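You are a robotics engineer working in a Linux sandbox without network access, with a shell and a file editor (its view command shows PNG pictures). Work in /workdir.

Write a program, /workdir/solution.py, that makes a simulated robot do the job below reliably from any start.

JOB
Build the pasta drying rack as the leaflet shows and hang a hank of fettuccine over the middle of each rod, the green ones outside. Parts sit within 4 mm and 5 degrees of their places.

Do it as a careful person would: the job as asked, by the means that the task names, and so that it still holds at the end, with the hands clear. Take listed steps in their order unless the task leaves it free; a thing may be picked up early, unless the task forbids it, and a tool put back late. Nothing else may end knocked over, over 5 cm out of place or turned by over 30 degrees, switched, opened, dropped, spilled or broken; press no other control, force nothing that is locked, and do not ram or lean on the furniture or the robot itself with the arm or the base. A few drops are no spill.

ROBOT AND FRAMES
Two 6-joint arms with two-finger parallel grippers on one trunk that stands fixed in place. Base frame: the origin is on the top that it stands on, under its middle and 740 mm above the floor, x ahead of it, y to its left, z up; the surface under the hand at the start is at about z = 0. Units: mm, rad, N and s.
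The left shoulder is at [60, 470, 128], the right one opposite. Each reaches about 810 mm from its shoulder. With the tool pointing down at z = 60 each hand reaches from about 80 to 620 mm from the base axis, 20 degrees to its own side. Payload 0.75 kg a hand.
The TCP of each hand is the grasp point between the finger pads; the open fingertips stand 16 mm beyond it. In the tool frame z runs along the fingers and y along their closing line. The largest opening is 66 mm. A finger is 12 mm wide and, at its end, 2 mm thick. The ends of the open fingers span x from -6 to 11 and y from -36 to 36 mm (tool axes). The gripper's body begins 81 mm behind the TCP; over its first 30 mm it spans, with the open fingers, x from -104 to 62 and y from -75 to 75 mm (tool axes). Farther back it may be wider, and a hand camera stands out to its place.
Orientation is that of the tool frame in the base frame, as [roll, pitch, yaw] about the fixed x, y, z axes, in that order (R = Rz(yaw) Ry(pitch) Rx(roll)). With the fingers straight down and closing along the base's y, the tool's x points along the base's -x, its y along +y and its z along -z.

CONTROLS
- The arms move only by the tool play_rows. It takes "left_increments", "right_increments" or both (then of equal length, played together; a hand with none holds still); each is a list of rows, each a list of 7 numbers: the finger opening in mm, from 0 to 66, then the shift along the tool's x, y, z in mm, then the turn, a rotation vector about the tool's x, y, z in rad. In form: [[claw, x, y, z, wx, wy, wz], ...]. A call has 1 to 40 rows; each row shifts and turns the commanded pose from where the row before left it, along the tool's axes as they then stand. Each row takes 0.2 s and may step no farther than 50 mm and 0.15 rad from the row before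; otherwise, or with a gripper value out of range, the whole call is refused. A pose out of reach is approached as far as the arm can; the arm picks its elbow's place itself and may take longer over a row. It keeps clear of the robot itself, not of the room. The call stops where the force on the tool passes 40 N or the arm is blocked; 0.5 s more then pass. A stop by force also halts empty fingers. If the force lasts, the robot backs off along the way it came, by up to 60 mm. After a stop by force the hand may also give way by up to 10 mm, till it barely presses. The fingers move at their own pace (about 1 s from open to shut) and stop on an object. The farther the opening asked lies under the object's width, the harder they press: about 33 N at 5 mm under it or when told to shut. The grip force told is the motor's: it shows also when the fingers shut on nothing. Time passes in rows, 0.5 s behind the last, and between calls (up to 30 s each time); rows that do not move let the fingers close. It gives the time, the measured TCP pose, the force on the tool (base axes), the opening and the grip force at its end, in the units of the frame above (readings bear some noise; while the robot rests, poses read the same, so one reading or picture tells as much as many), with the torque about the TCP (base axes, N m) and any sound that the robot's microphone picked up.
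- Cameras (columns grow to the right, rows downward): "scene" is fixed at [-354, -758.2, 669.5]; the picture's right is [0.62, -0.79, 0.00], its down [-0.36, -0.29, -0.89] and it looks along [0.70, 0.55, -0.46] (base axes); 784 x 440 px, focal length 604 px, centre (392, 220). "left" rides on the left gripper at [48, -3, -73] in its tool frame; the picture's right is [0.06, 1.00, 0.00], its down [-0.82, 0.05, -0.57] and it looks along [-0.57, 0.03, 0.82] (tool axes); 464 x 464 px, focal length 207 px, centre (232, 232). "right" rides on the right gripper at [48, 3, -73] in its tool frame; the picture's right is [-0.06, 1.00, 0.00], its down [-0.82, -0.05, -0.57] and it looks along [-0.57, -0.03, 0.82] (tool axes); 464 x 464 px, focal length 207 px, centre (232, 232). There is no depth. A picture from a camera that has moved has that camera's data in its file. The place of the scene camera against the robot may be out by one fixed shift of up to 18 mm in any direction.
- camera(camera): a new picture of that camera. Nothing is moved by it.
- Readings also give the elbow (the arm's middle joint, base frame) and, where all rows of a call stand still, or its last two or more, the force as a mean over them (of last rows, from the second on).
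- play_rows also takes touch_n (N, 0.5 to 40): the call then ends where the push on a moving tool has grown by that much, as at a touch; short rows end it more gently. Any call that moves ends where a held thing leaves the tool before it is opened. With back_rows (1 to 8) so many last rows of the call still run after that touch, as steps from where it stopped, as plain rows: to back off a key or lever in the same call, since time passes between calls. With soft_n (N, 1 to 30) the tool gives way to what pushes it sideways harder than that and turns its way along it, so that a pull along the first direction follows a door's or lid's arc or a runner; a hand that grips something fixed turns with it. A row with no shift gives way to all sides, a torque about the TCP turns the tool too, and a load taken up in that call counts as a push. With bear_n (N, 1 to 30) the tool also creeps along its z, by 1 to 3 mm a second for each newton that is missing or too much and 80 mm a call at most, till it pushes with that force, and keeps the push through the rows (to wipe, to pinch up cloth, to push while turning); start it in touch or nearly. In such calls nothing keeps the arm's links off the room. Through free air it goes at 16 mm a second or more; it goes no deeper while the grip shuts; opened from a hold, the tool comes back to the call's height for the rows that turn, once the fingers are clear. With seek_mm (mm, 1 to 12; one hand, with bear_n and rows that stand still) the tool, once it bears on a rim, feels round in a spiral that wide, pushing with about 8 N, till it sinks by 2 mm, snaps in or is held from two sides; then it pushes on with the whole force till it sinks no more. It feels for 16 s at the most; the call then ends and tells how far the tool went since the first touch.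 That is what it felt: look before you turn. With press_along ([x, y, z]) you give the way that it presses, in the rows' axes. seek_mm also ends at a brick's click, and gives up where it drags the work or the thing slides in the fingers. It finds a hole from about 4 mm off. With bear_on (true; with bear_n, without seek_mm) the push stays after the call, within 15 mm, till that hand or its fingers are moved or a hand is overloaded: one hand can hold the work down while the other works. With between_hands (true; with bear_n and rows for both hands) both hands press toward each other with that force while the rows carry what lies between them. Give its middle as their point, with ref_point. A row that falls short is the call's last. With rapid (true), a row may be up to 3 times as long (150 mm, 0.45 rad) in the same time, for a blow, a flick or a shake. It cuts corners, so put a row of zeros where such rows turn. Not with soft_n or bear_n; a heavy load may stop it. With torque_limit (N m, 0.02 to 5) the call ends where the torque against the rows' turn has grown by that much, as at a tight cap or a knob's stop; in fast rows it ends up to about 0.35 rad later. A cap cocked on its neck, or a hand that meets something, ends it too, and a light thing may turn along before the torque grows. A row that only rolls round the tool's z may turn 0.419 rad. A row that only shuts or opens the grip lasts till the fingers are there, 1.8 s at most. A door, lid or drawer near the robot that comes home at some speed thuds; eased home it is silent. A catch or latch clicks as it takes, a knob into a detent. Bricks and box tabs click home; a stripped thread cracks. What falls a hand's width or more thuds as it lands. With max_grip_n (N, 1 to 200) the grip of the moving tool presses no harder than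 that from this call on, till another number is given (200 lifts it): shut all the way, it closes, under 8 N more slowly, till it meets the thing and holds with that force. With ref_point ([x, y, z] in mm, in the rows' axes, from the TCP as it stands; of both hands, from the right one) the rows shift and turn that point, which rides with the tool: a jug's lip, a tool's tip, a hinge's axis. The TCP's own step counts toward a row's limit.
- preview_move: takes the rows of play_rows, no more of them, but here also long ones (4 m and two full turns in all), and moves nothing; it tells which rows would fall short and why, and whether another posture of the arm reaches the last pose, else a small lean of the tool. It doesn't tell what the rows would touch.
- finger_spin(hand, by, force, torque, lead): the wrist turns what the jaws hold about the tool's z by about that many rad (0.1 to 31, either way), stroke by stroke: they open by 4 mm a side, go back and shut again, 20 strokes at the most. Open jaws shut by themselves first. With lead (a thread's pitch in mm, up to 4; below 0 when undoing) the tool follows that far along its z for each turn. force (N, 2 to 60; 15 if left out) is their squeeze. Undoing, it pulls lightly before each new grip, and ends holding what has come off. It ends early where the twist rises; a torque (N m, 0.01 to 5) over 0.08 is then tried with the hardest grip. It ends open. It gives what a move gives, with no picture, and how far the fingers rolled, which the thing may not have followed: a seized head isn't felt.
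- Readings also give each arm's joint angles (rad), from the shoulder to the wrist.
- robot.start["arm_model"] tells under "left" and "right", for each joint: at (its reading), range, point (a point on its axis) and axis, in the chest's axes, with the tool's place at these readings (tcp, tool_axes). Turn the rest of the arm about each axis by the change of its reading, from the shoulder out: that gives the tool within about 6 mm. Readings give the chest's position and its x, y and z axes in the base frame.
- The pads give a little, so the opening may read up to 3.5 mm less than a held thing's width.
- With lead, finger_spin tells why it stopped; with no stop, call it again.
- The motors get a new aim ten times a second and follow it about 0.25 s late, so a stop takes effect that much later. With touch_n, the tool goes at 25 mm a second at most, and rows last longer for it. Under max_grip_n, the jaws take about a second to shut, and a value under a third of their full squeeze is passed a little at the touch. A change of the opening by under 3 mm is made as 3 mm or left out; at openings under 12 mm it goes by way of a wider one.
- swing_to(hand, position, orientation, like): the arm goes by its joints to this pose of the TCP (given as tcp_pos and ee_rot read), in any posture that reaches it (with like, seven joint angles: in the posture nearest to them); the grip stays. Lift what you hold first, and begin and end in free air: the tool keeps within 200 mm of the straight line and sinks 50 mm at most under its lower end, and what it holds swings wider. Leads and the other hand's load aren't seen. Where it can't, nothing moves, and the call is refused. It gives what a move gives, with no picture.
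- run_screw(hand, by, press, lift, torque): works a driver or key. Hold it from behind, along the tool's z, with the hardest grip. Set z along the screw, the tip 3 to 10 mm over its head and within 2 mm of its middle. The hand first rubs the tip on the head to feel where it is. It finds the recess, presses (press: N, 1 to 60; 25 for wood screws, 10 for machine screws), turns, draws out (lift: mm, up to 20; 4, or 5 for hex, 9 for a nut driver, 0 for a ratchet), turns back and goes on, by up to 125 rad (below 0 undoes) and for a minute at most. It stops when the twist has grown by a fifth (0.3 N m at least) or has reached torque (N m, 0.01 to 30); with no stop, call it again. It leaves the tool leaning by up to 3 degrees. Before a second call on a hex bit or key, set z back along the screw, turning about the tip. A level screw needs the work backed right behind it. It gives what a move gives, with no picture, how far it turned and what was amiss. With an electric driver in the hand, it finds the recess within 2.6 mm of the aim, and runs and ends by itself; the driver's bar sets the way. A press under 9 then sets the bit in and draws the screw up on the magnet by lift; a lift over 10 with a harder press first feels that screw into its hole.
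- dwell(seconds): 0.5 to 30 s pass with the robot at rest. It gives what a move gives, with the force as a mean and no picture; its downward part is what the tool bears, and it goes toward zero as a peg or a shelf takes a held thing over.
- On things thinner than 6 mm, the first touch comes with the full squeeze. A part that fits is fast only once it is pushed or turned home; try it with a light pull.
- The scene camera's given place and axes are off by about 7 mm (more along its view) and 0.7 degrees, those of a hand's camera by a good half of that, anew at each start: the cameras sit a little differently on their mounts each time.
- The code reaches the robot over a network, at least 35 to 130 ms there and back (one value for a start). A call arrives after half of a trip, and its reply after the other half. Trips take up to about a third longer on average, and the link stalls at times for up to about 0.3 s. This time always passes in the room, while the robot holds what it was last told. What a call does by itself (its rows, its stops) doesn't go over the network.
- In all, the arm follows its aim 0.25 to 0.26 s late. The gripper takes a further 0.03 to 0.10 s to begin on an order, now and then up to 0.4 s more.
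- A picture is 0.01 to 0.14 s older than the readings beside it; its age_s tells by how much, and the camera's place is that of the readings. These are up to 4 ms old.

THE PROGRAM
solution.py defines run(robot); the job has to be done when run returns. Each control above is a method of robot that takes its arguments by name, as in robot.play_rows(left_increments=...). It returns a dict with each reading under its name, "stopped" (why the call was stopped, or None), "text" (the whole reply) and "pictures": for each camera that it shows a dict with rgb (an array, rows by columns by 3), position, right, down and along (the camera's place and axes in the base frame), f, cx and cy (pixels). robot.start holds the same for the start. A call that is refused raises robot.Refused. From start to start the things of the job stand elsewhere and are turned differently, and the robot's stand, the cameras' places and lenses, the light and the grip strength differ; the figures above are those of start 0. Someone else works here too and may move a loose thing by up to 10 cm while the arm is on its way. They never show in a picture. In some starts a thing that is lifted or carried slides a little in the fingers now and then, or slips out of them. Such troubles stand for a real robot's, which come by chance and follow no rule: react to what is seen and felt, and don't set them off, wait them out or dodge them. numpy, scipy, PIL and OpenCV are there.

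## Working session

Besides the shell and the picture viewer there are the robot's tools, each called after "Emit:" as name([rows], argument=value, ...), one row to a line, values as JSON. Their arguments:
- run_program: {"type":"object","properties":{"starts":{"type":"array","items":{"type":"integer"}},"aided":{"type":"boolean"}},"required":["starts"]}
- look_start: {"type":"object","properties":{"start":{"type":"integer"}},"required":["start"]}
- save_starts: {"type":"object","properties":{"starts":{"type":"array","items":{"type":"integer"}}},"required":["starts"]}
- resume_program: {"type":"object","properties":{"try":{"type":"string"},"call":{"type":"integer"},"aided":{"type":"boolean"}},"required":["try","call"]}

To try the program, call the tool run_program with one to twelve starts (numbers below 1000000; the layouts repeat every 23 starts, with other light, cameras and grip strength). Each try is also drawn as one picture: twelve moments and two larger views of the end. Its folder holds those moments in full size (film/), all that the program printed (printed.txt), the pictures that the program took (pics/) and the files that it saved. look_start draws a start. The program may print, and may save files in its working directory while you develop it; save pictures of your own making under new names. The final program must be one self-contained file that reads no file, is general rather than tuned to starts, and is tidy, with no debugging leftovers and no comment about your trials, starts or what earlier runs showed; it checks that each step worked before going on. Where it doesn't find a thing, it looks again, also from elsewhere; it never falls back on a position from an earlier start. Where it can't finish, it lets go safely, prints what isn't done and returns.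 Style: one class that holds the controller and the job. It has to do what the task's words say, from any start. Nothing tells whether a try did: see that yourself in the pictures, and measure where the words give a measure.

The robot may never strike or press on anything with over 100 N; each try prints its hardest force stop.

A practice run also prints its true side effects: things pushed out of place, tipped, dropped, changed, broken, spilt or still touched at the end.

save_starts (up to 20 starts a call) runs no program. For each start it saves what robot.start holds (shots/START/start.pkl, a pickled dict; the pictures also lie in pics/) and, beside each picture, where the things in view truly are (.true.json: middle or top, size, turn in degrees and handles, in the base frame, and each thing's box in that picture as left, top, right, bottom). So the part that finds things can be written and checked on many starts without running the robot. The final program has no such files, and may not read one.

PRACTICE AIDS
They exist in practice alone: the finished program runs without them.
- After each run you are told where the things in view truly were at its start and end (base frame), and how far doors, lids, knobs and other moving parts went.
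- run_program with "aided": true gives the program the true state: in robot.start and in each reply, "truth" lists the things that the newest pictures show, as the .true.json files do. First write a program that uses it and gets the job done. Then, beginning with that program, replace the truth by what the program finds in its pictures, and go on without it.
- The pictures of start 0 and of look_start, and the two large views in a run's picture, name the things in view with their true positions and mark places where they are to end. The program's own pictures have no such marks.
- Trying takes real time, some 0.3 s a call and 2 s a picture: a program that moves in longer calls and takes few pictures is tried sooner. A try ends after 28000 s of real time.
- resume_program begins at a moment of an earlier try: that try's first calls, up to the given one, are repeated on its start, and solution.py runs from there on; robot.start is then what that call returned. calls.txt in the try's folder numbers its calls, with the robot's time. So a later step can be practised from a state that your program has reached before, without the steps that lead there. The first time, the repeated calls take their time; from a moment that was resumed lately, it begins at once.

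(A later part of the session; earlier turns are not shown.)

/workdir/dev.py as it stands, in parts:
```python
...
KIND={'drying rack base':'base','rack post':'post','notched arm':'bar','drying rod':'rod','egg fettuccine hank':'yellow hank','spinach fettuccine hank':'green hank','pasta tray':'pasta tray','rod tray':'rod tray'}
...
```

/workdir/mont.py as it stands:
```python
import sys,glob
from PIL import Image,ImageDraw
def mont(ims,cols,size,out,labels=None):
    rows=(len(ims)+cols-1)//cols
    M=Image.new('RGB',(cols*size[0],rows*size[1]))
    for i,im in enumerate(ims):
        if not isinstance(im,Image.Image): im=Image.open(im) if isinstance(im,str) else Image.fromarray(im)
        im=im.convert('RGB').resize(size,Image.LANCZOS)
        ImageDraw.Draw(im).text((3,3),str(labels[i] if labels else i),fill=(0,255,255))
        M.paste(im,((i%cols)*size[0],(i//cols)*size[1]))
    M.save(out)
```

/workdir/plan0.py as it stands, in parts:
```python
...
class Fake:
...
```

```bash
cd /workdir && cat src/d_core.py
```

```text
# ---------------------------------------------------------------- the job

class Trouble(Exception):
    """A step did not go as it should."""


class RackBuilder:
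    """Holds the estimate of the scene, drives the arms and does the job."""

    OFFSET_SD = np.array([1.2, 1.2, 1.2, 2.5, 3.0, 4.0]) * DEG
    SAG_SD = np.array([0, 0.002, 0.003, 0.01, 0.02, 0])
    SLACK_SD = np.array([0.002, 0.002, 0.002, 0.004, 0.003, 0.004])
    MOUNT_SD = np.array([3, 3, 5, 0.005, 0.005, 0.005])
    SAG = np.array([0, 2.2, 2.6, 9.7, 1.7, 0]) / 1000
    FRICTION = np.array([2.2, 3.8, 2.8, 2.2, 3.6, 2.6]) / 1000
    LOAD_FRICTION = np.array([0, 1.2, 1.2, 0, 0, 0]) / 1000
    REVERSAL = np.array([0.7, 2, 2.5, 3, 3, 3]) / 1000

    def __init__(self, robot):
        self.robot = robot
        self.parts = []
        self.fences = []
        self.covariance = np.zeros((0, 0))
        self.hands = [self.make_hand(name, robot.start) for name in ("left", "right")]
        self.read(robot.start)
        for hand in self.hands:
            hand.aim = hand.measured_at = hand.reading
            hand.command = hand.reading - 0.75 * self.SAG * gravity_torques(hand.shoulder, hand.reading)

    def make_hand(self, name, start):
        joints = start["arm_model"][name]
        mount = inverse(self.reported_pose(name, start)) @ camera_pose(start["pictures"][name])
        sign = np.sign(joints["axis"][0][2])
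        return Record(
            name=name, shoulder=np.add(start["chest position"], joints["point"][1]),
            signs=np.array([sign, 1, 1, sign, 1, sign]), reading=None, command=None, width=66.0, claw=66.0,
            mount=mount,
            errors=np.zeros((3, 6)), load=None, way=np.zeros(6), rest=np.zeros(6),
            slot=self.add_states(np.diag(np.r_[self.OFFSET_SD, self.SAG_SD, self.SLACK_SD, self.MOUNT_SD] ** 2)))

    def other(self, hand):
        return self.hands[hand is self.hands[0]]

    # ------------------------------------------------------------ the estimate

    def add_states(self, covariance):
        n = len(self.covariance)
        self.covariance = np.pad(self.covariance, (0, len(covariance)))
        self.covariance[n:, n:] = covariance
        return np.arange(n, len(self.covariance))

    def add_part(self, kind, T, covariance):
        part = Record(kind=kind, shape=MODELS[kind], pose=T, holder=None, seat=None, quality=None, failures=0,
                      slot=self.add_states(covariance))
        self.parts.append(part)
        return part

    def reset(self, part, T, covariance, holder=None):
        """Starts a part's estimate anew at pose T, fixed to the room or to a hand."""
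        if part.holder:
            part.holder.load = None
        part.holder = holder
        part.pose = inverse(self.tool(holder)) @ T if holder else T
        if holder:
            holder.load = part
        self.covariance[part.slot] = 0
        self.covariance[:, part.slot] = 0
        self.loosen(part, covariance)

    def loosen(self, part, covariance):
        self.covariance[np.ix_(part.slot, part.slot)] += covariance

    @staticmethod
    def reported_pose(name, reply):
        return pose(Rotation.from_euler("xyz", reply[name + "_ee_rot"]).as_matrix(), reply[name + "_tcp_pos"])

    def read(self, reply):
        """Takes from a reply the fingers' openings, and the joint angles that give the tools' poses."""
        for hand in self.hands:
            hand.width = reply[hand.name + "_gripper_width"]
            q = np.delete(reply[hand.name + "_joint angles"], 2) * hand.signs
            for _ in range(2):
                T = forward(hand.shoulder, q)
                q = q + np.linalg.solve(tool_twists(hand.shoulder, q), twist_between(T, self.reported_pose(hand.name, reply)))
            hand.reading = q

    @staticmethod
    def slack_kept(hand, q):
        """The share of each joint's slack, as last measured, that still holds in posture q."""
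        return np.exp(-np.abs(q - hand.measured_at) / 0.3 - norm(q - hand.measured_at) / 0.8)

    def age_slack(self, hand):
        keep, slack = 0.97 * self.slack_kept(hand, hand.reading), hand.slot[12:18]
        hand.errors[2] *= keep
        self.covariance[slack] *= keep[:, None]
        self.covariance[:, slack] *= keep
        self.covariance[slack, slack] += (1 - keep ** 2) * self.SLACK_SD ** 2
        hand.measured_at = hand.reading

    def joint_error(self, hand, q):
        return (hand.errors[0] + hand.errors[1] * gravity_torques(hand.shoulder, q)
                + hand.errors[2] * self.slack_kept(hand, q))

    def joints(self, hand):
        return hand.reading + self.joint_error(hand, hand.reading)

    def tool(self, hand):
        return forward(hand.shoulder, self.joints(hand))

    def where(self, part):
        return self.tool(part.holder) @ part.pose if part.holder else part.pose

    def tool_jacobian(self, hand):
        twists = joint_twists(hand.shoulder, self.joints(hand))
        J = np.zeros((6, len(self.covariance)))
        J[:, hand.slot[:18]] = np.hstack([twists, twists * gravity_torques(hand.shoulder, hand.reading), twists])
        return J

    def camera_jacobian(self, hand):
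        J = self.tool_jacobian(hand)
        J[:, hand.slot[18:]] = adjoint(self.tool(hand) @ hand.mount)
        return J

    def part_jacobian(self, part):
        J = self.tool_jacobian(part.holder) if part.holder else np.zeros((6, len(self.covariance)))
        J[:, part.slot] = adjoint(self.where(part))
        return J

    def update(self, A, fit, floor):
        """Kalman update by an edge fit; A maps the states to the fitted twist."""
        damping = np.linalg.inv(np.eye(6) + fit.information @ floor)
        information, evidence = damping @ fit.information, damping @ fit.evidence
        PA = self.covariance @ A.T
        gain = PA @ np.linalg.inv(np.eye(6) + information @ A @ PA)
        step = gain @ evidence
        self.covariance -= gain @ information @ PA.T
        self.covariance = (self.covariance + self.covariance.T) / 2
        for hand in self.hands:
            hand.errors += step[hand.slot[:18]].reshape(3, 6)
            hand.mount = hand.mount @ motion(step[hand.slot[18:]])
        for part in self.parts:
            part.pose = part.pose @ motion(step[part.slot])

    # ------------------------------------------------------------ looking

    def mask_robot(self, view, hand, camera, opening):
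        """Marks in the view's depth image what the hand's own fingers and the other arm hide."""
        balls = moved(inverse(camera), self.arm_balls(self.other(hand)))
        cells = np.stack(np.meshgrid(*[np.arange(1.5, n, 4) for n in view.size]), -1)
        rays = unit(np.dstack([(cells - view.centre) / view.f, np.ones(cells.shape[:2])])).astype(np.float32)
        along = rays @ balls[:, :3].T.astype(np.float32)
        inside = np.square(balls[:, 3] + 1) + np.square(along) - np.square(balls[:, :3]).sum(1)
        reach = np.where((inside > 0) & (along > 0), along - np.sqrt(np.abs(inside)), np.inf).min(-1)
        depth = cv2.erode((reach * rays[..., 2]).astype(np.float32), np.ones((2, 2)))
        view.depth = cv2.resize(depth, tuple(view.size.tolist()), interpolation=cv2.INTER_NEAREST)
        for hull in FINGER_HULLS:
            for side in (1, -1):
                points = apply(inverse(hand.mount), (hull + Y * opening / 2) * [1, side, 1])
                outline = cv2.convexHull(np.rint(project(view, points)).astype(np.int32))
                cv2.fillConvexPoly(view.depth, outline, 0)
                cv2.polylines(view.depth, [outline], True, 0, 5)
        rail = project(view, apply(inverse(hand.mount), np.array([17.0, 0, -75])))
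        view.depth[max(int(rail[1]) - 12, 380):] = 0

    def fit_fingers(self, view, hand):
        """Finds where the camera sits on the hand from the outline of the empty fingers."""
        ends = FINGER_EDGES + Y * hand.width / 2
        shape = model([box((0, 1), (0, 1), (0, 1))], [(e, [Z, -Z], False) for e in np.vstack([ends, ends * [1, -1, 1]])])
        M = inverse(hand.mount)
        A = np.zeros((6, len(self.covariance)))
        A[:, hand.slot[18:]] = -adjoint(hand.mount)
        fit = fit_edges(view, shape, M, A @ self.covariance @ A.T)
        if fit and fit.quality > 0.5:
            self.update(A, fit, np.diag([0.3, 0.1, 0.3, 0.003, 0.003, 0.003]) ** 2)

    def occluders(self, part, camera):
        back = inverse(camera)
        T = self.where(part)
        solids = []
        for thing in self.parts:
            if thing is not part:
                U = self.where(thing)
                sight, at = T[:3, 3] - camera[:3, 3], U[:3, 3] - camera[:3, 3]
                aside = at - sight * np.clip(at @ sight / (sight @ sight), 0, 1)
                if norm(aside) < thing.shape.radius + part.shape.radius:
                    solids.append((thing.shape.boxes, back @ U))
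        return solids

    def leeway(self, part):
        """How a part may have moved unseen: slid in the fingers, or been nudged where it lies."""
        if part.holder:
            return np.diag(np.repeat([4, 4 * DEG], 3) ** 2)
        if part.kind == "base" or "tray" in part.kind:
            return spread(part.pose, 5, 0, 0, 2)
        return spread(part.pose, 4, 2, 2.5, 3)

    def measure(self, view, hand, part, least=0.55):
        """Fits one part to a view and, if the fit is good, updates the estimate by it. A poor
        fit is tried again as if the part had moved."""
        camera, T = self.tool(hand) @ hand.mount, self.where(part)
        A = adjoint(inverse(T)) @ (self.part_jacobian(part) - self.camera_jacobian(hand))
        M, doubt, others = inverse(camera) @ T, A @ self.covariance @ A.T, self.occluders(part, camera)
        fit = fit_edges(view, part.shape, M, doubt, others)
        if fit is None or fit.count < 12:
            return
        if fit.count >= 25 and (part.holder or fit.quality < 0.7):
            again = fit_edges(view, part.shape, M, doubt + self.leeway(part), others)
            if again and again.quality > max(fit.quality + (0.07 if part.holder else 0.15), 0.62):
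                self.loosen(part, self.leeway(part))
                fit = again
        view.fits.append((part, fit))
        part.quality = fit.quality
        if fit.quality >= least:
            sight = apply(M, fit.points).mean(0) @ M[:3, :3]
            level, turn = (1.5, 0.012) if "tray" in part.kind else (0.5, 0.006) if "hank" in part.kind else (0.1, 0.001)
            floor = np.diag(np.repeat([level, turn], 3) ** 2)
            floor[:3, :3] += np.outer(sight, sight) * (0.05 if part.holder is hand else 0.25 / part.shape.girth) ** 2
            self.update(A, fit, floor)

    def look(self, hand, calibrate=False):
        """Takes a picture with a hand's camera and fits all known parts to it, sure ones first."""
        picture = self.robot.camera(camera=hand.name)["pictures"][hand.name]
        for either in self.hands:
            self.age_slack(either)
        view = make_view(picture)
        view.fits = []
        if calibrate:
            self.fit_fingers(view, hand)
        camera = self.tool(hand) @ hand.mount
        self.mask_robot(view, hand, camera, hand.width)
        for part in self.parts:
            part.quality = None
            if part.holder:
                self.loosen(part, np.diag(np.repeat([0.1, 0.001], 3) ** 2))
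        near = [part for part in self.parts if norm(self.where(part)[:3, 3] - camera[:3, 3]) < 520]
        for part in sorted(near, key=lambda p: (np.trace(self.covariance[np.ix_(p.slot[:3], p.slot[:3])]) > 4,
                                                p.kind != "base", -p.shape.radius)):
            self.measure(view, hand, part)
        view.camera = self.tool(hand) @ hand.mount
        return view

    # ------------------------------------------------------------ clearance

    def arm_balls(self, hand):
        q = self.joints(hand)
        return np.vstack([link_balls(hand.shoulder, q), foot_balls(hand.shoulder),
                          moved(forward(hand.shoulder, q), gripper_balls(hand.width))])

    def solids(self, but=()):
        return self.fences + [(part.shape.boxes, self.where(part)) for part in self.parts if all(part is not b for b in but)]

    def clearance_test(self, hand, opening, solids, carried=None, alone=False):
        """A function that gives the arm's least gap to the room in a posture."""
        own = gripper_balls(opening)
        if carried is not None:
            own = np.vstack([own, carried])
        robot = np.vstack([TRUNK_BALLS, foot_balls(self.other(hand).shoulder) if alone else self.arm_balls(self.other(hand))])
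        foot = foot_balls(hand.shoulder)

        def gap(q):
            tool = moved(forward(hand.shoulder, q), own)
            balls = np.vstack([tool, link_balls(hand.shoulder, q)])
            return min(gap_to_solids(balls, solids), (balls[:, 2] - balls[:, 3]).min(),
                       gap_between(balls, robot) - 12, gap_between(tool, foot))
        return gap

    def clearance_now(self, hand):
        load = hand.load
        return self.clearance_test(hand, max(hand.claw, hand.width), self.solids(but=[load]),
                                   moved(load.pose, part_balls(load.shape)) if load else None)

    def route(self, hand, goal):
        """A collision-free way in joint space from where the arm is to the goal, or None."""
        start, gap = self.joints(hand), self.clearance_now(hand)
        reach = np.array([550, 550, 400, 200, 220, 120])
        ends = [(q, min(gap(q), 22) - 2) for q in (start, goal)]
        known = {}

        def free(a, b):
            key = a.tobytes() + b.tobytes()
            if key not in known:
                path = np.linspace(a, b, int(norm((b - a) * reach) / 18) + 2)
                order = np.argsort(np.arange(len(path)) * 0.618 % 1)
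                known[key] = all(gap(q) > min([20] + [g + 0.12 * norm((q - end) * reach) for end, g in ends])
                                 for q in path[order])
            return known[key]

        def raised(q, by):
            straight_up = solve(hand.shoulder, shift(400 * by * Z) @ forward(hand.shoulder, q))
            return [q] if not by else [up for up in (straight_up, q - by * np.eye(6)[1]) if up is not None]

        lifts = (0, 0.1, 0.2, 0.35, 0.5, 0.7)
        for a, b in sorted(((a, b) for a in lifts for b in lifts), key=sum):
            for first in raised(start, a):
                for last in raised(goal, b):
                    if free(start, first) and free(last, goal) and free(first, last):
                        return [first, last, goal]
        random = np.random.default_rng(0)
        for _ in range(300):
            first, last = (np.clip(q + random.normal(size=6) * 0.3 - 0.3 * np.eye(6)[1], JOINT_LOW, JOINT_HIGH)
                           for q in (start, goal))
            if free(start, first) and free(last, goal) and free(first, last):
                return [first, last, goal]
        return None

    # ------------------------------------------------------------ moving

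    def play(self, hand, commands, **options):
        """Sends joint commands, one a row, as the tool's steps between them."""
        for i in range(0, len(commands), 40):
            poses = [forward(hand.shoulder, q) for q in [hand.command, *commands[i:i + 40]]]
            rows = [[float(hand.claw), *twist_between(A, B).tolist()] for A, B in zip(poses, poses[1:])]
            reply = self.robot.play_rows(**{hand.name + "_increments": rows}, **options)
            hand.command = np.array(commands[i:i + 40][-1])
            self.read(reply)
            if reply["stopped"] or "out of reach" in reply["text"]:
                hand.command = hand.aim = hand.reading
                raise Trouble(f"the {hand.name} arm was stopped: {reply['stopped'] or 'out of reach'}")

    def lead(self, hand, q):
        """How far the command must be ahead of the joints, against their sag and friction."""
        torque = gravity_torques(hand.shoulder, q)
        return (self.FRICTION + self.LOAD_FRICTION * np.abs(torque)) * hand.way - self.SAG * torque

    def follow(self, hand, path, pace, free=True):
        """Moves through true joint angles at `pace` mm a row. What the arm falls short by in
        free air is added to the next commands."""
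        corners, way_length = [hand.command], norm(path[-1] - self.joints(hand))
        for q in path:
            wanted = q - self.joint_error(hand, q)
            hand.rest = hand.rest * np.exp(-norm(wanted + hand.rest - hand.aim) / 0.7)
            hand.way = np.clip(hand.way + (wanted + hand.rest - hand.aim) / self.REVERSAL, -1, 1)
            hand.aim = wanted + hand.rest
            corners.append(hand.aim + self.lead(hand, wanted))
        fine = np.vstack([np.linspace(a, b, int(np.abs(b - a).max() / 0.03) + 2) for a, b in zip(corners, corners[1:])])
        poses = [forward(hand.shoulder, q) for q in fine]
        steps = [twist_between(A, B) for A, B in zip(poses, poses[1:])]
        length = np.r_[0, np.cumsum([max(norm(s[:3]), 300 * norm(s[3:]), 200 * np.abs(dq).max(), 1e-9)
                                     for s, dq in zip(steps, np.diff(fine, axis=0))])]
        rows = int(length[-1] / pace) + 1
        strides = np.r_[0.35, 0.7, np.ones(rows - 1), 0.6, 0.3] if rows > 2 else np.ones(rows)
        marks = np.cumsum(strides) / strides.sum() * length[-1]
        self.play(hand, np.array([np.interp(marks, length, column) for column in fine.T]).T)
        if free:
            load = hand.load
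            tip = shift(apply(load.pose, FITS[load.kind].tips.mean(0)) if load else 0 * Z)
            twists = adjoint(inverse(tip)) @ tool_twists(hand.shoulder, wanted)
            miss = np.clip(twists @ (wanted - hand.reading), *np.outer((-1, 1), np.repeat([6, 0.02], 3)))
            hand.rest = hand.rest + np.linalg.solve(twists, miss * np.repeat([0.45 if way_length > 0.15 else 0.75, 0.2], 3))

    def travel(self, hand, goal):
        path = self.route(hand, goal)
        if path is None:
            raise Trouble(f"no clear way for the {hand.name} arm")
        self.follow(hand, path, 30 if hand.load else 40)

    def glide(self, hand, T, pace=14.0, free=True):
        """Moves the tool in a straight line to pose T."""
        start = self.tool(hand)
        twist = twist_between(start, T)
        count = int(norm(twist[:3]) / 15) + 1
        path = [solve(hand.shoulder, start @ motion(twist * (i + 1) / count)) for i in range(count)]
        if path[-1] is None:
            raise Trouble(f"the {hand.name} arm cannot reach its aim")
        self.follow(hand, [q for q in path if q is not None], pace, free)

    def settle(self, hand, T, tolerance, tries=4):
        """Glides to T and corrects until the tool is within the tolerance."""
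        for _ in range(tries):
            self.glide(hand, T)
            miss = twist_between(T, self.tool(hand))
            if norm(miss[:3]) < tolerance and norm(miss[3:]) < DEG:
                break

    def set_fingers(self, hand, opening, **options):
        hand.claw = opening
        self.play(hand, [hand.command], **options)

    def press(self, hand, force, **options):
        """Lets the robot bear down with that force."""
        down = -self.tool(hand)[2, :3]
        self.read(self.robot.play_rows(**{hand.name + "_increments": [[hand.claw, 0, 0, 0, 0, 0, 0]] * 5},
                                       bear_n=force, press_along=down.tolist(), **options))
        hand.command = hand.aim = hand.reading
```

```bash
cd /workdir && cat src/e_plan.py src/f_job.py; cat dev.py replay.py ed.py build.sh; cat exp_full021.py; cat solution.py
```

```text
    # ------------------------------------------------------------ planning

    def seat_pose(self, seat):
        """Where the part of a seat belongs, given where the parts under it are."""
        under = [self.where(support.part) for support in seat.supports]
        if seat.kind == "post":
            return under[0] @ shift((seat.at, 0, 89))
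        if seat.kind == "bar":
            return pose(self.where(seat.supports[0].supports[0].part)[:3, :3], apply(under[0], 82 * Z))
        if seat.kind == "rod":
            a, b = (apply(T, np.array([0, seat.at, 6.7])) for T in under)
            return level_pose((a + b) / 2, b - a)
        return level_pose(under[0][:3, 3], under[0][:3, 0]) @ shift(-47 * Z)

    @staticmethod
    def approach(hand, T, rise):
        """Postures with the tool at T, backed off from it and raised from it, or None."""
        postures = []
        for U in (T, T @ shift(-BACK_OFF * Z), shift(rise * Z) @ T):
            postures.append(solve(hand.shoulder, U))
            if postures[-1] is None or np.abs(postures[-1] - postures[0]).max() > 0.9:
                return None
        return postures

    def crowding(self, hand, grip, shape, T, postures, solids):
        """A cost for how near a grasp of a shape at pose T comes to other things."""
        there, back, up = postures
        for step in (0, 0.4):
            balls = moved(grip.tool @ shift(-step * BACK_OFF * Z), gripper_balls(grip.opening))
            if gap_to_solids(balls, [(shape.boxes, np.eye(4))]) < 1:
                return np.inf
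        opened = self.clearance_test(hand, grip.opening, solids, alone=True)
        shut = self.clearance_test(hand, grip.width, solids, alone=True)
        gap = opened(there)
        if gap > 1:
            gap = min(gap, opened(0.6 * there + 0.4 * back), opened(back) - 3, shut((there + up) / 2), shut(up) - 3)
        return 4 * max(1 - gap / 12, 0) ** 2 if gap > 1 else np.inf

    def plan(self, parts, goal, rise, others=(), hands=None):
        """The cheapest way to carry one of the parts to the goal pose, or None."""
        kind, options, known = parts[0].kind, [], {}
        for hand in hands or self.hands:
            for grip in GRASPS[kind]:
                ends = [[(part, self.where(part), LIFT) for part in parts],
                        [(twin, shift(grip.drop * Z) @ goal @ twin, rise - grip.drop) for twin in twins(kind)]]
                for side in (0, 1):
                    ends[side] = [Record(what=what, pose=T, postures=postures, cost=2 * max(map(strain, postures)))
                                  for what, T, height in ends[side]
                                  if (postures := self.approach(hand, T @ grip.tool, height))]
                    if not ends[0]:
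                        ends[1] = []
                options += [Record(hand=hand, grip=grip, pick=pick, place=place, part=pick.what, twin=place.what,
                                   cost=grip.cost + pick.cost + place.cost + pick.what.failures
                                   + 0.5 * (1 - (place.pose[:3, :3] @ pick.pose[2, :3])[2]) * (kind == "rod"))
                            for pick in ends[0] for place in ends[1]]
        best = None
        for option in sorted(options, key=lambda option: option.cost):
            if best and option.cost >= best.cost:
                break
            for end, solids in ((option.pick, self.solids(but=[option.part])),
                                (option.place, self.solids(but=[option.part]) + list(others))):
                if np.isfinite(option.cost):
                    if id(end) not in known:
                        known[id(end)] = self.crowding(option.hand, option.grip, option.part.shape, end.pose,
                                                       end.postures, solids)
                    option.cost += known[id(end)]
            if option.cost < (best.cost if best else np.inf):
                best = option
        return best

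    def viewpoint(self, hand, targets, busy, solids, beside=None, ranges=(90, 130, 190, 270), leans=(30, 45, 60, 75)):
        """A posture from which the hand's camera sees the target points, clear of the `busy`
        balls, and if it can at right angles to the direction `beside`."""
        middle, options = np.mean(targets, axis=0), []
        for azimuth in np.arange(0, 360, 20) * DEG:
            aligned = abs(unit(beside[:2]) @ [np.cos(azimuth), np.sin(azimuth)]) if beside is not None else 0
            for lean in leans:
                for roll in range(4):
                    R = rot_z(azimuth) @ rot_y((180 - lean) * DEG) @ rot_z(roll * np.pi / 2)
                    for reach in ranges:
                        T = pose(R, middle) @ shift((-0.1 * reach, 0, -reach))
                        q = solve(hand.shoulder, T)
                        if q is not None:
                            cost = strain(q) + reach / 90 + abs(lean - 55) / 60 + 0.6 * aligned ** 2
                            options.append((cost + 0.15 * norm(q - hand.reading), q, T))
        gap = self.clearance_test(hand, 66, solids, alone=True)
        for _, q, T in sorted(options, key=lambda option: option[0])[:400]:
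            eye = (T @ hand.mount)[:3, 3]
            sight = np.vstack([beads(eye, target + 0.15 * (eye - target), 3) for target in targets])
            balls = np.vstack([link_balls(hand.shoulder, q), moved(T, gripper_balls(66))])
            if (gap_between(balls, busy) > 30 and gap_between(sight, busy) > 3 and gap(q) > 25
                    and gap_to_solids(sight, solids) > 0):
                return q
        return None

    # ------------------------------------------------------------ the two arms

    @staticmethod
    def swept_balls(hand, postures, opening=66.0):
        return np.vstack([np.vstack([link_balls(hand.shoulder, q), moved(forward(hand.shoulder, q), gripper_balls(opening))])
                          for q in postures])

    def park(self, hand):
        side = -np.sign(hand.shoulder[1])
        self.travel(hand, np.array([0.25 * side, -0.55, 1.75, 0, 1.5, 0]))

    def make_way(self, hand, postures):
        """Parks the other arm if it stands near any of this arm's coming postures."""
        if gap_between(self.swept_balls(hand, postures), self.arm_balls(self.other(hand))) < 25:
            self.park(self.other(hand))

    def go(self, hand, q):
        """Travels to a posture, with the other arm parked first if it bars the way."""
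        self.make_way(hand, [q])
        if self.route(hand, q) is None:
            self.park(self.other(hand))
        self.travel(hand, q)

    def watch(self, hand, targets, busy, beside=None):
        """Brings a hand's camera to where it sees the targets; tells whether there is such a place."""
        q = self.viewpoint(hand, targets, busy, self.solids(), beside)
        if q is None or self.route(hand, q) is None:
            return False
        hand.claw = 66.0
        self.travel(hand, q)
        return True

    # ------------------------------------------------------------ picking up

    def pick(self, plan):
        hand, part, grip = plan.hand, plan.part, plan.grip
        self.make_way(hand, plan.pick.postures)
        hand.claw = grip.opening
        self.go(hand, plan.pick.postures[1])
        self.look(hand)
        self.glide(hand, part.pose @ grip.tool @ shift(-22 * Z))
        self.look(hand)
        self.settle(hand, part.pose @ grip.tool, 1.5)
        self.set_fingers(hand, 0.0, max_grip_n=FITS[part.kind].grip)
        T = part.pose @ inverse(plan.twin)
        self.reset(part, T, spread(T, 1.2, 0.8, 2, 2), hand)
        self.glide(hand, shift(LIFT * Z) @ self.tool(hand), 12)
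        self.look(hand)

    # ------------------------------------------------------------ putting in place

    def aim(self, seat, part, height):
        """The tool's pose that holds the part at that height over its seat."""
        return shift(height * Z) @ self.seat_pose(seat) @ inverse(part.pose)

    def offset(self, seat, part):
        """How far the part's tips are from their places, in the base's axes."""
        tips = FITS[part.kind].tips
        return apply(self.where(part), tips) - apply(self.seat_pose(seat), tips)

    def look_both(self, hand, watched):
        self.look(hand)
        if watched:
            self.look(self.other(hand))

    def bring(self, plan, seat):
        """Carries the part over its seat; tells whether the other hand's camera watches there."""
        hand, part, fit = plan.hand, plan.part, FITS[seat.kind]
        self.make_way(hand, plan.place.postures)
        q = solve(hand.shoulder, self.aim(seat, part, fit.rise))
        self.go(hand, plan.place.postures[2] if q is None else q)
        self.look(hand)
        mouth = apply(self.seat_pose(seat), fit.tips) + fit.depth * Z
        watched = fit.play < 1 and self.watch(self.other(hand), np.vstack([mouth + 4 * Z, mouth + 30 * Z]),
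                                              self.swept_balls(hand, plan.place.postures, plan.grip.opening),
                                              (self.tool(hand) @ hand.mount)[:3, 3] - mouth[0])
        if watched:
            self.look(self.other(hand))
        return watched

    def lower(self, plan, seat, watched):
        """Lines the part up just over its seat and lowers it; where it lands beside the
        opening, it is lifted and lined up again. Tells whether it is home."""
        hand, part, fit = plan.hand, plan.part, FITS[seat.kind]
        random = np.random.default_rng(0)
        for attempt in range(10):
            aside = shift(random.normal(size=3) * [1, 1, 0] * fit.play * (attempt > 3))
            self.glide(hand, self.aim(seat, part, fit.depth + 12))
            self.look_both(hand, watched)
            for height in (6, 4, 3, 2.5, 2):
                self.glide(hand, aside @ self.aim(seat, part, fit.depth + height))
                if norm((self.offset(seat, part) - aside[:3, 3])[:, :2], axis=1).max() < fit.play and height < 5:
                    break
            self.glide(hand, aside @ self.aim(seat, part, fit.depth - 7), 6, free=False)
            if self.offset(seat, part)[:, 2].max() > fit.depth - 4:
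                self.look_both(hand, watched)
                continue
            end = plan.grip.drop or -3
            for height in np.linspace(fit.depth, end, int(fit.depth / 30) + 3)[1:]:
                self.glide(hand, self.aim(seat, part, height), 8 if height == end else 14, free=False)
            self.look_both(hand, watched)
            if self.offset(seat, part)[:, 2].max() < plan.grip.drop + 3:
                return True
        return False

    def let_go(self, plan, seat, watched):
        hand, part = plan.hand, plan.part
        self.set_fingers(hand, plan.grip.opening)
        T = self.seat_pose(seat)
        self.reset(part, T, spread(T, 2, 2, 1.5, 2))
        self.glide(hand, self.tool(hand) @ shift(-BACK_OFF * Z))
        self.look_both(hand, watched)
        part.seat, seat.part = seat, part
"development harness: logging, truth, overlays"
import sys,pickle,time,copy,os
sys.path.insert(0,'/workdir')
from rack import *
import rack
np.set_printoptions(precision=2,suppress=True,linewidth=200)
KIND={'drying rack base':'base','rack post':'post','notched arm':'bar','drying rod':'rod','egg fettuccine hank':'yellow hank','spinach fettuccine hank':'green hank','pasta tray':'pasta tray','rod tray':'rod tray'}
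class Tap:
    def __init__(s,robot): s.r=robot;s.start=robot.start;s.n=0;s.log=[];s.last=robot.start;s.Refused=robot.Refused;s.t=0
    def __getattr__(s,name):
        f=getattr(s.r,name)
        def call(**k):
            r=f(**k);s.n+=1;s.last=r;s.t=r.get('time',s.t)
            s.log.append((s.n,name,k,{a:b for a,b in r.items() if a not in('pictures',)}))
            if r.get('stopped') or 'sound' in r['text'] or 'thud' in r['text']: print('  !!',s.n,name,r.get('stopped'),[l for l in r['text'].split('\n') if 'sound' in l or 'thud' in l])
            return r
        return call
def overlay(b,view,hand,rgb,z=2):
    im=cv2.resize((255*(rgb/255.)**.8).astype(np.uint8),None,fx=z,fy=z,interpolation=cv2.INTER_CUBIC)
    for part,fit in view.fits:
        if fit is None: continue
        M=inverse(view.camera)@b.where(part);U=(project(view,apply(M,fit.points))+.5)*z-.5
        for u,a in zip(U,fit.agree): cv2.circle(im,(int(round(u[0]*16)),int(round(u[1]*16))),14,(0,255,255) if a>.5 else (255,0,0),-1,cv2.LINE_AA,4)
        cv2.putText(im,'%.2f'%fit.quality,tuple(U.mean(0).astype(int).tolist()),0,.5,(255,255,255),1)
    return im
def snapshot(b):
    memo={id(m):k for k,m in MODELS.items()};memo[id(b.robot)]=0
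    return copy.deepcopy({k:v for k,v in vars(b).items() if k not in('robot','snaps','verbose')},memo)
def restore(b,s):
    vars(b).update(copy.deepcopy(s))
    for p in b.parts: p.shape=MODELS[p.kind]
class Dev(RackBuilder):
    verbose=1
    def __init__(s,robot): s.snaps={};s.nv=0;super().__init__(Tap(robot))
    def look(s,hand,*a,**k):
        snap=snapshot(s);t=time.time();v=super().look(hand,*a,**k);n=s.robot.n;s.snaps[n]=(hand.name,snap,snapshot(s))
        os.makedirs('ov',exist_ok=True);cv2.imwrite(f'ov/{n:03d}.jpg',overlay(s,v,hand,s.robot.last['pictures'][hand.name]['rgb'])[...,::-1],[1,88])
        if s.verbose: print(f'  look {n} {hand.name[0]}',' '.join(f"{p.kind[:2]}{'*' if p.holder else ''}{int(f.quality*100)}/{f.count}" for p,f in v.fits if f and f.count>=12))
        return v
    def follow(s,hand,path,pace,free=True):
        q0=hand.reading.copy();w0=hand.way.copy();c0=hand.command.copy();super().follow(hand,path,pace,free)
        T=forward(hand.shoulder,path[-1]);U=s.tool(hand);Rz=rot_z(hand.reading[0]).T
        s.robot.log[-1][3]['move']=dict(hand=hand.name,q0=q0,w0=w0,c0=c0,q1=hand.reading.copy(),w1=hand.way.copy(),c1=hand.command.copy(),aim=path[-1]-s.joint_error(hand,path[-1]),load=hand.load and hand.load.kind)
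        if s.verbose>1: print(f'  move {s.robot.n} {hand.name[0]} by',(Rz@(T[:3,3]-forward(hand.shoulder,q0+s.joint_error(hand,q0))[:3,3])).round(),'miss',(Rz@(U[:3,3]-T[:3,3])).round(1),(Rz@T[:3,:3]@twist_between(T,U)[3:]*1000).round())
    def glide(s,hand,T,*a,**k):
        super().glide(hand,T,*a,**k)
        if s.verbose and hand.load and getattr(s,'current',None):
            o=s.offset(s.current[1],hand.load)
            if norm(o[0,:2])<15: print('  at',s.robot.n,*o.round(1),(twist_between(s.seat_pose(s.current[1]),s.where(hand.load))[3:]*57).round(1))
    def truth(s,kinds,r=None):
        return [(t['name'][:8],t['centre'],t['yaw'],t['tilt']) for t in (r or s.robot.last).get('truth',[]) if KIND.get(t['name']) in kinds]
    def from_truth(s):
        for t in s.robot.start['truth']:
            if t['name'] in KIND and t['tilt']<10:
                T=pose(rot_z(t['yaw']*DEG),t['centre']);s.add_part(KIND[t['name']],T,spread(T,.6,.3,.1 if t['name'].endswith(('base','tray')) else .5,.5))
    def save(s): pickle.dump((s.robot.log,s.snaps),open('dev.pkl','wb'))
    @classmethod
    def resume(c,robot,run,call):
        s=c.__new__(c);s.robot=Tap(robot);s.robot.n=call;s.snaps={};s.nv=0
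        log,snaps=pickle.load(open(f'/workdir/runs/{run}/dev.pkl','rb'));restore(s,snaps[call][2]);s.snaps={k:v for k,v in snaps.items() if k<=call};s.robot.log=[l for l in log if l[0]<=call]
        return s
def guarded(b,job):
    import traceback
    try: job(b)
    except Exception: traceback.print_exc(file=sys.stdout)
    b.save()
def down(az,lean,p): return pose(rot_z(az*DEG)@rot_y((180-lean)*DEG),p)
def extra(r): return ' | '.join(l for l in r['text'].split('\n') if not l.startswith(('time','left_','right_','chest','left j','right j')))
def pics(run):
    "call number -> picture dict"
    import glob,json
    from PIL import Image
    log,snaps=pickle.load(open(f'/workdir/runs/{run}/dev.pkl','rb'))
    fs=[f for f in sorted(glob.glob(f'/workdir/runs/{run}/pics/*.png')) if '/000_' not in f]
    ns=[n for n,name,k,r in log if name=='camera'][-len(fs):]
    class P(dict):
        def __missing__(s,n):
            f=fs[ns.index(n)];return dict(json.load(open(f[:-3]+'json')),rgb=np.array(Image.open(f).convert('RGB')))
    return P(),log,snaps
from dev import *
class Replay:
    "plays the looks of a logged run back"
    class Refused(Exception): pass
    def __init__(s,run):
        s.P,s.log,s.snaps=pics(run);n=int(run.split('start')[1])
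        p=f'/workdir/runs/{run}/start.pkl'
        s.start=pickle.load(open(p if os.path.exists(p) else f'/workdir/shots/{n}/start.pkl','rb'))
        s.truth={}
        for l in s.log:
            for t in l[3].get('truth',[]): s.truth[t['name'],tuple(t['centre'])]=t
        s.truth=list(s.truth.values())
    def looks(s,b):
        for n,name,k,r in s.log:
            if name=='camera': s.n=n;yield b.hands[k['camera']=='right']
            else: b.read(r)
    def camera(s,camera): return {'pictures':{camera:s.P[s.n]}}
def true_pose(t): return pose(rot_z(t['yaw']*DEG)@rot_x(t['tilt']*DEG*(-1 if np.sin(t['yaw']*DEG)<0 else 1)),t['centre'])
def sub(f,a,b):
    f=f if '/' in f or f.endswith('.py') else next(iter(__import__('glob').glob(f'src/{f}_*.py')))
    s=open(f).read();assert s.count(a)==1,(f,s.count(a),a);open(f,'w').write(s.replace(a,b))
def between(f,a,e,b):
    "replaces from the start of a to the start of e"
    f=f if '/' in f or f.endswith('.py') else next(iter(__import__('glob').glob(f'src/{f}_*.py')))
    s=open(f).read();i=s.index(a);j=s.index(e,i+1) if e else len(s);open(f,'w').write(s[:i]+b+s[j:])
cd /workdir && cat src/*.py > rack.py; python3 -c "import rack"
import sys;sys.path.insert(0,'/workdir')
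from dev import *
from plan0 import describe
def run(robot): guarded(Dev(robot),job)
def job(b):
    np.set_printoptions(precision=1);b.verbose=1
    b.from_truth();L,R=b.hands
    b.look(R,True);b.look(L,True)
    for h,T in ((L,down(-20,0,[290,150,250])),(R,down(20,0,[300,-250,250])),(R,down(70,10,[290,-180,200])),(L,down(-70,10,[290,200,230]))):
        b.travel(h,solve(h.shoulder,T));b.look(h,True)
    base=next(p for p in b.parts if p.kind=='base')
    ground=Record(part=base)
    S=lambda kind,at,*sup:Record(kind=kind,at=at,supports=sup,part=None)
    posts=[S('post',x,ground) for x in (-95,95)];bars=[S('bar',0,p) for p in posts];rods=[S('rod',y,*bars) for y in NOTCH_Y]
    b.steps=[posts,bars,rods,[S('yellow hank',0,r) for r in rods[1:3]],[S('green hank',0,r) for r in rods[::3]]]
    rest(b)
def rest(b):
  for step in b.steps:
    while any(s.part is None for s in step):
        todo=[s for s in step if s.part is None];kind=todo[0].kind;rise=FITS[kind].rise
        free=[p for p in b.parts if p.kind==kind and p.seat is None]
        plans=[b.plan(free,b.seat_pose(s),rise) for s in todo]
        tight=[b.plan(free,b.seat_pose(s),rise,[(MODELS[kind].boxes,b.seat_pose(o)) for o in todo if o is not s]) for s in todo] if len(todo)>1 else plans
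        i=np.argmax([(c.cost if c else 99)-(p.cost if p else 50) for p,c in zip(plans,tight)]);seat,plan=todo[i],plans[i]
        print('PLAN',kind,describe(plan),'t',b.robot.t);b.current=plan,seat
        H=plan.hand;part=plan.part
        b.pick(plan);print('width',H.width,'inhand',twist_between(inverse(plan.twin@plan.grip.tool),part.pose)*[1,1,1,57,57,57])
        w=b.bring(plan,seat)
        if not b.lower(plan,seat,w): return
        b.let_go(plan,seat,w);print('END',twist_between(b.seat_pose(seat),part.pose)*[1,1,1,57,57,57],part.pose[:3,3],[t[1:] for t in b.truth([seat.kind]) if norm(t[1]-part.pose[:3,3])<30])
import sys;sys.path.insert(0,'/workdir')
from dev import *
def run(robot): guarded(Dev(robot),job)
SURVEY=[(0,(320,260,310),0,0),(1,(320,-350,310),0,0),(1,(300,-220,300),65,12),(1,(290,-290,290),-25,15),(1,(390,-400,290),100,5),
 (0,(300,190,300),-65,12),(0,(270,170,290),20,15),(0,(370,330,300),-100,8)]
def job(b):
    b.verbose=0
    b.fences=[(np.array([box((170,700),(-600,420),(0,200))]),np.eye(4))]
    for h in b.hands: b.look(h,True)
    for i,p,az,lean in SURVEY:
        h=b.hands[i];b.go(h,solve(h.shoulder,down(az,lean,p)));b.look(h,True)
```

```bash
cd /workdir && cat plan0.py; cat t.py; ls runs | tail -30; ls shots; ls shots/0 shots/0/*
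```

```text
import sys,pickle,time,json
from dev import *
class Fake:
    class Refused(Exception): pass
    def __init__(s,n): s.start=pickle.load(open(f'shots/{n}/start.pkl','rb'))
def world(n):
    b=RackBuilder(Fake(n));T={}
    for c in ['scene','left','right']:
        for t in json.load(open(f'shots/{n}/pics/000_{c}.true.json'))['things']: T[(t['name'],tuple(t['centre']))]=t
    for k,t in sorted(T.items()):
        if t['name'] in KIND:
            U=pose(rot_z(t['yaw']*DEG)@rot_x(t['tilt']*DEG*(-1 if np.sin(t['yaw']*DEG)<0 else 1)),t['centre']);b.add_part(KIND[t['name']],U,spread(U,1,1,1,1))
    return b
def describe(o):
    if o is None: return 'NONE'
    T=o.place.pose@o.grip.tool;U=o.pick.pose@o.grip.tool
    return f"{o.hand.name[0]} {o.cost:.1f} w{o.grip.width} l{np.degrees(np.arccos(-U[2,2])):.0f}/{np.degrees(np.arccos(-T[2,2])):.0f}{'f' if T[2,0]>.01 else ''}"
if __name__=='__main__':
  for n in map(int,sys.argv[1:]):
    b=world(n);base=next(p for p in b.parts if p.kind=='base');t=time.time()
    ground=Record(part=base)
    S=lambda kind,at,*sup:Record(kind=kind,at=at,supports=sup,part=None)
    posts=[S('post',x,ground) for x in (-95,95)];bars=[S('bar',0,p) for p in posts];rods=[S('rod',y,*bars) for y in NOTCH_Y]
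    steps=[posts,bars,rods,[S('yellow hank',0,r) for r in rods[1:3]],[S('green hank',0,r) for r in rods[::3]]]
    out=[]
    for step in steps:
        while any(s.part is None for s in step):
            todo=[s for s in step if s.part is None];kind=todo[0].kind;rise=FITS[kind].rise
            free=[p for p in b.parts if p.kind==kind and p.seat is None]
            if not free: out.append('missing');break
            plans=[b.plan(free,b.seat_pose(s),rise) for s in todo]
            tight=[b.plan(free,b.seat_pose(s),rise,[(MODELS[kind].boxes,b.seat_pose(o)) for o in todo if o is not s]) for s in todo] if len(todo)>1 else plans
            i=np.argmax([(c.cost if c else 99)-(p.cost if p else 50) for p,c in zip(plans,tight)]);s,o=todo[i],plans[i]
            out.append(describe(o));s.part=o.part if o else free[0];s.part.seat=s;s.part.pose=b.seat_pose(s)
    print(n,base.pose[:2,3],'%.0f'%np.degrees(np.arctan2(*base.pose[1::-1,0])),' | '.join(out),'%.0fs'%(time.time()-t),flush=True)
from replay import *
from mont import mont
_,cams=pickle.load(open('col.pkl','rb'))
rng=np.random.default_rng(0);ims=[]
for n in map(int,sys.argv[1:]):
    r=Replay(f'022_start{n}');b=RackBuilder(r);V={}
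    for h in r.looks(b): v=b.look(h,True);v.camera=cams[n,r.n];V[r.n]=v
    for t in r.truth:
        if t['name'] in KIND: T=true_pose(t);b.add_part(KIND[t['name']],T,np.eye(6))
        elif t['name']=='leaflet': b.add_part('leaflet',true_pose(t)@shift((0,-20,0))@pose(rot_x(-30*DEG)),np.eye(6))
    out=[]
    for p in b.parts:
        kind=p.kind;views=[V[i] for i in ((6,8,10) if kind=='base' else (4,16,18) if p.pose[1,3]>0 else (6,10,12))];t=time.time()
        mid=shift(rng.uniform(-70,70,3)*[1,1,0])@p.pose
        F=search(kind,views,b.solids(but=[p]),mid,130,rng);t=time.time()-t
        G=search(kind,views,b.solids(),mid,130,rng)
        T=F.pose;d=norm(T[:3,3]-p.pose[:3,3])
        out.append('%s %.2f/%.2f d%.0f a%.0f (%.2f/%.2f)'%(kind[:2],F.merit,F.quality,d,np.degrees(np.arccos(T[2,2] if kind!='rod' else abs(T[:3,0]@p.pose[:3,0]))),G.merit,G.quality))
        if kind=='leaflet': print(twist_between(p.pose,T))
    print(n,' | '.join(sorted(out)),'%.1fs'%t,flush=True)
004_start0
005_start0
006_start0
007_start0
008_start0
009_start0
010_start0
011_start0
012_start0
013_start0
014_start0
015_start0
016_start0
017_start0
018_start0
019_start0
020_start0
021_start0
022_start0
022_start1
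022_start10
022_start11
022_start2
022_start3
022_start4
022_start5
022_start6
022_start7
022_start8
022_start9
0
1
10
11
12
13
14
15
16
17
18
19
2
20
21
22
3
4
5
6
7
8
9
shots/0/start.pkl

shots/0:
pics
start.pkl

shots/0/pics:
000_left.json
000_left.png
000_left.true.json
000_right.json
000_right.png
000_right.true.json
000_scene.json
000_scene.png
000_scene.true.json
```

View /workdir/start0/pics/000_scene.png

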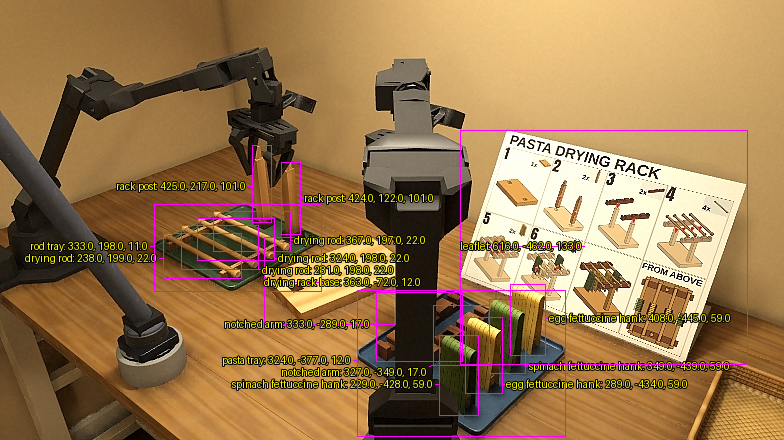

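```bash
cd /workdir && cat > lay2.py <<'E'
from plan0 import *
for n in range(23):
    T={}
    for c in ['scene','left','right']:
        for t in json.load(open(f'shots/{n}/pics/000_{c}.true.json'))['things']: T[(t['name'],tuple(t['centre']))]=t
    s=Fake(n).start
    f=lambda name:' '.join('(%d,%d,%d)'%(*t['centre'][:2],t['yaw']) for t in T.values() if t['name']==name)
    print(n,'base',f('drying rack base'),'rod',f('rod tray'),'pasta',f('pasta tray'),'leaf',f('leaflet'),'L',np.round(s['left_tcp_pos']),'R',np.round(s['right_tcp_pos']),[ (t['name'],t['centre'][:2]) for t in T.values() if t['name'] not in KIND and t['name']!='leaflet'])
E
python3 lay2.py; cat runs/022_start4/printed.txt | head -30; ls runs/022_start4
```

```text
0 base (363,-72,164) rod (333,198,-91) pasta (324,-377,-95) leaf (616,-462,-89) L [287.  28. 227.] R [ 317. -272.  252.] []
1 base (291,-3,173) rod (325,245,-90) pasta (326,-316,-88) leaf (612,-410,-92) L [349.  48. 226.] R [ 294. -195.  285.] []
2 base (395,-64,-86) rod (325,245,-90) pasta (325,-335,-90) leaf (610,-380,-90) L [287.  25. 226.] R [ 288. -206.  297.] []
3 base (290,-84,155) rod (325,195,-90) pasta (323,-385,-92) leaf (610,-430,-90) L [350.  40. 227.] R [ 345. -340.  229.] []
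4 base (253,-48,75) rod (325,245,-90) pasta (325,-335,-90) leaf (611,-333,-88) L [346.  70. 227.] R [ 341. -242.  274.] []
5 base (306,-7,10) rod (325,245,-90) pasta (327,-320,-87) leaf (610,-384,-88) L [337. 103. 227.] R [ 306. -178.  266.] []
6 base (247,-60,-169) rod (325,245,-90) pasta (321,-335,-92) leaf (614,-326,-91) L [288.  16. 226.] R [ 360. -266.  228.] []
7 base (325,-141,13) rod (325,145,-90) pasta (326,-404,-101) leaf (615,-471,-92) L [395. 470. 203.] R [ 299. -415.  352.] []
8 base (301,-181,169) rod (325,145,-90) pasta (325,-435,-90) leaf (610,-480,-90) L [397. 470. 299.] R [ 291. -400.  305.] []
9 base (371,-29,156) rod (325,245,-90) pasta (325,-335,-90) leaf  L [344.  78. 255.] R [ 241. -159.  280.] []
10 base (298,-57,-1) rod (325,245,-90) pasta (321,-339,-92) leaf  L [348.  55. 227.] R [ 240. -160.  291.] []
11 base (276,-26,-26) rod (325,245,-90) pasta (328,-308,-92) leaf (610,-383,-90) L [348.  52. 226.] R [ 306. -176.  284.] []
12 base (249,-47,20) rod (325,245,-90) pasta (324,-319,-95) leaf (613,-282,-92) L [346.  70. 227.] R [ 275. -222.  319.] []
13 base (367,-35,-16) rod (325,250,-85) pasta (325,-335,-90) leaf (610,-380,-90) L [278.  75. 274.] R [ 338. -245.  228.] []
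14 base (281,-49,95) rod (325,245,-90) pasta (325,-335,-90) leaf (613,-373,-91) L [348.  52. 226.] R [ 332. -253.  229.] []
15 base (253,-43,-96) rod (330,248,-91) pasta (326,-325,-90) leaf (614,-429,-88) L [342.  86. 227.] R [ 362. -272.  257.] []
16 base (394,-52,-75) rod (325,245,-90) pasta (326,-339,-91) leaf (614,-384,-90) L [286.  35. 271.] R [ 356. -217.  228.] []
17 base (350,-48,125) rod (325,245,-90) pasta (322,-338,-91) leaf (610,-391,-91) L [350.  42. 226.] R [ 289. -202.  229.] []
18 base (333,-105,138) rod (325,195,-90) pasta (319,-404,-92) leaf (618,-414,-90) L [351.  35. 227.] R [ 383. -389.  286.] []
19 base (370,-98,-98) rod (325,195,-90) pasta (321,-378,-92) leaf (615,-453,-88) L [288.  14. 227.] R [ 302. -290.  331.] []
20 base (293,-132,17) rod (325,145,-90) pasta (332,-425,-94) leaf (613,-468,-89) L [395. 470. 203.] R [ 289. -303.  333.] []
21 base (309,-86,-1) rod (328,251,-91) pasta (327,-317,-95) leaf (610,-380,-90) L [345.  73. 227.] R [ 347. -232.  228.] []
22 base (249,-69,-13) rod (338,248,-88) pasta (328,-348,-95) leaf (612,-373,-91) L [344.  76. 226.] R [ 292. -199.  263.] []
calls.txt
dev.pkl
film
film.png
ov
pics
printed.txt
solution.py
```

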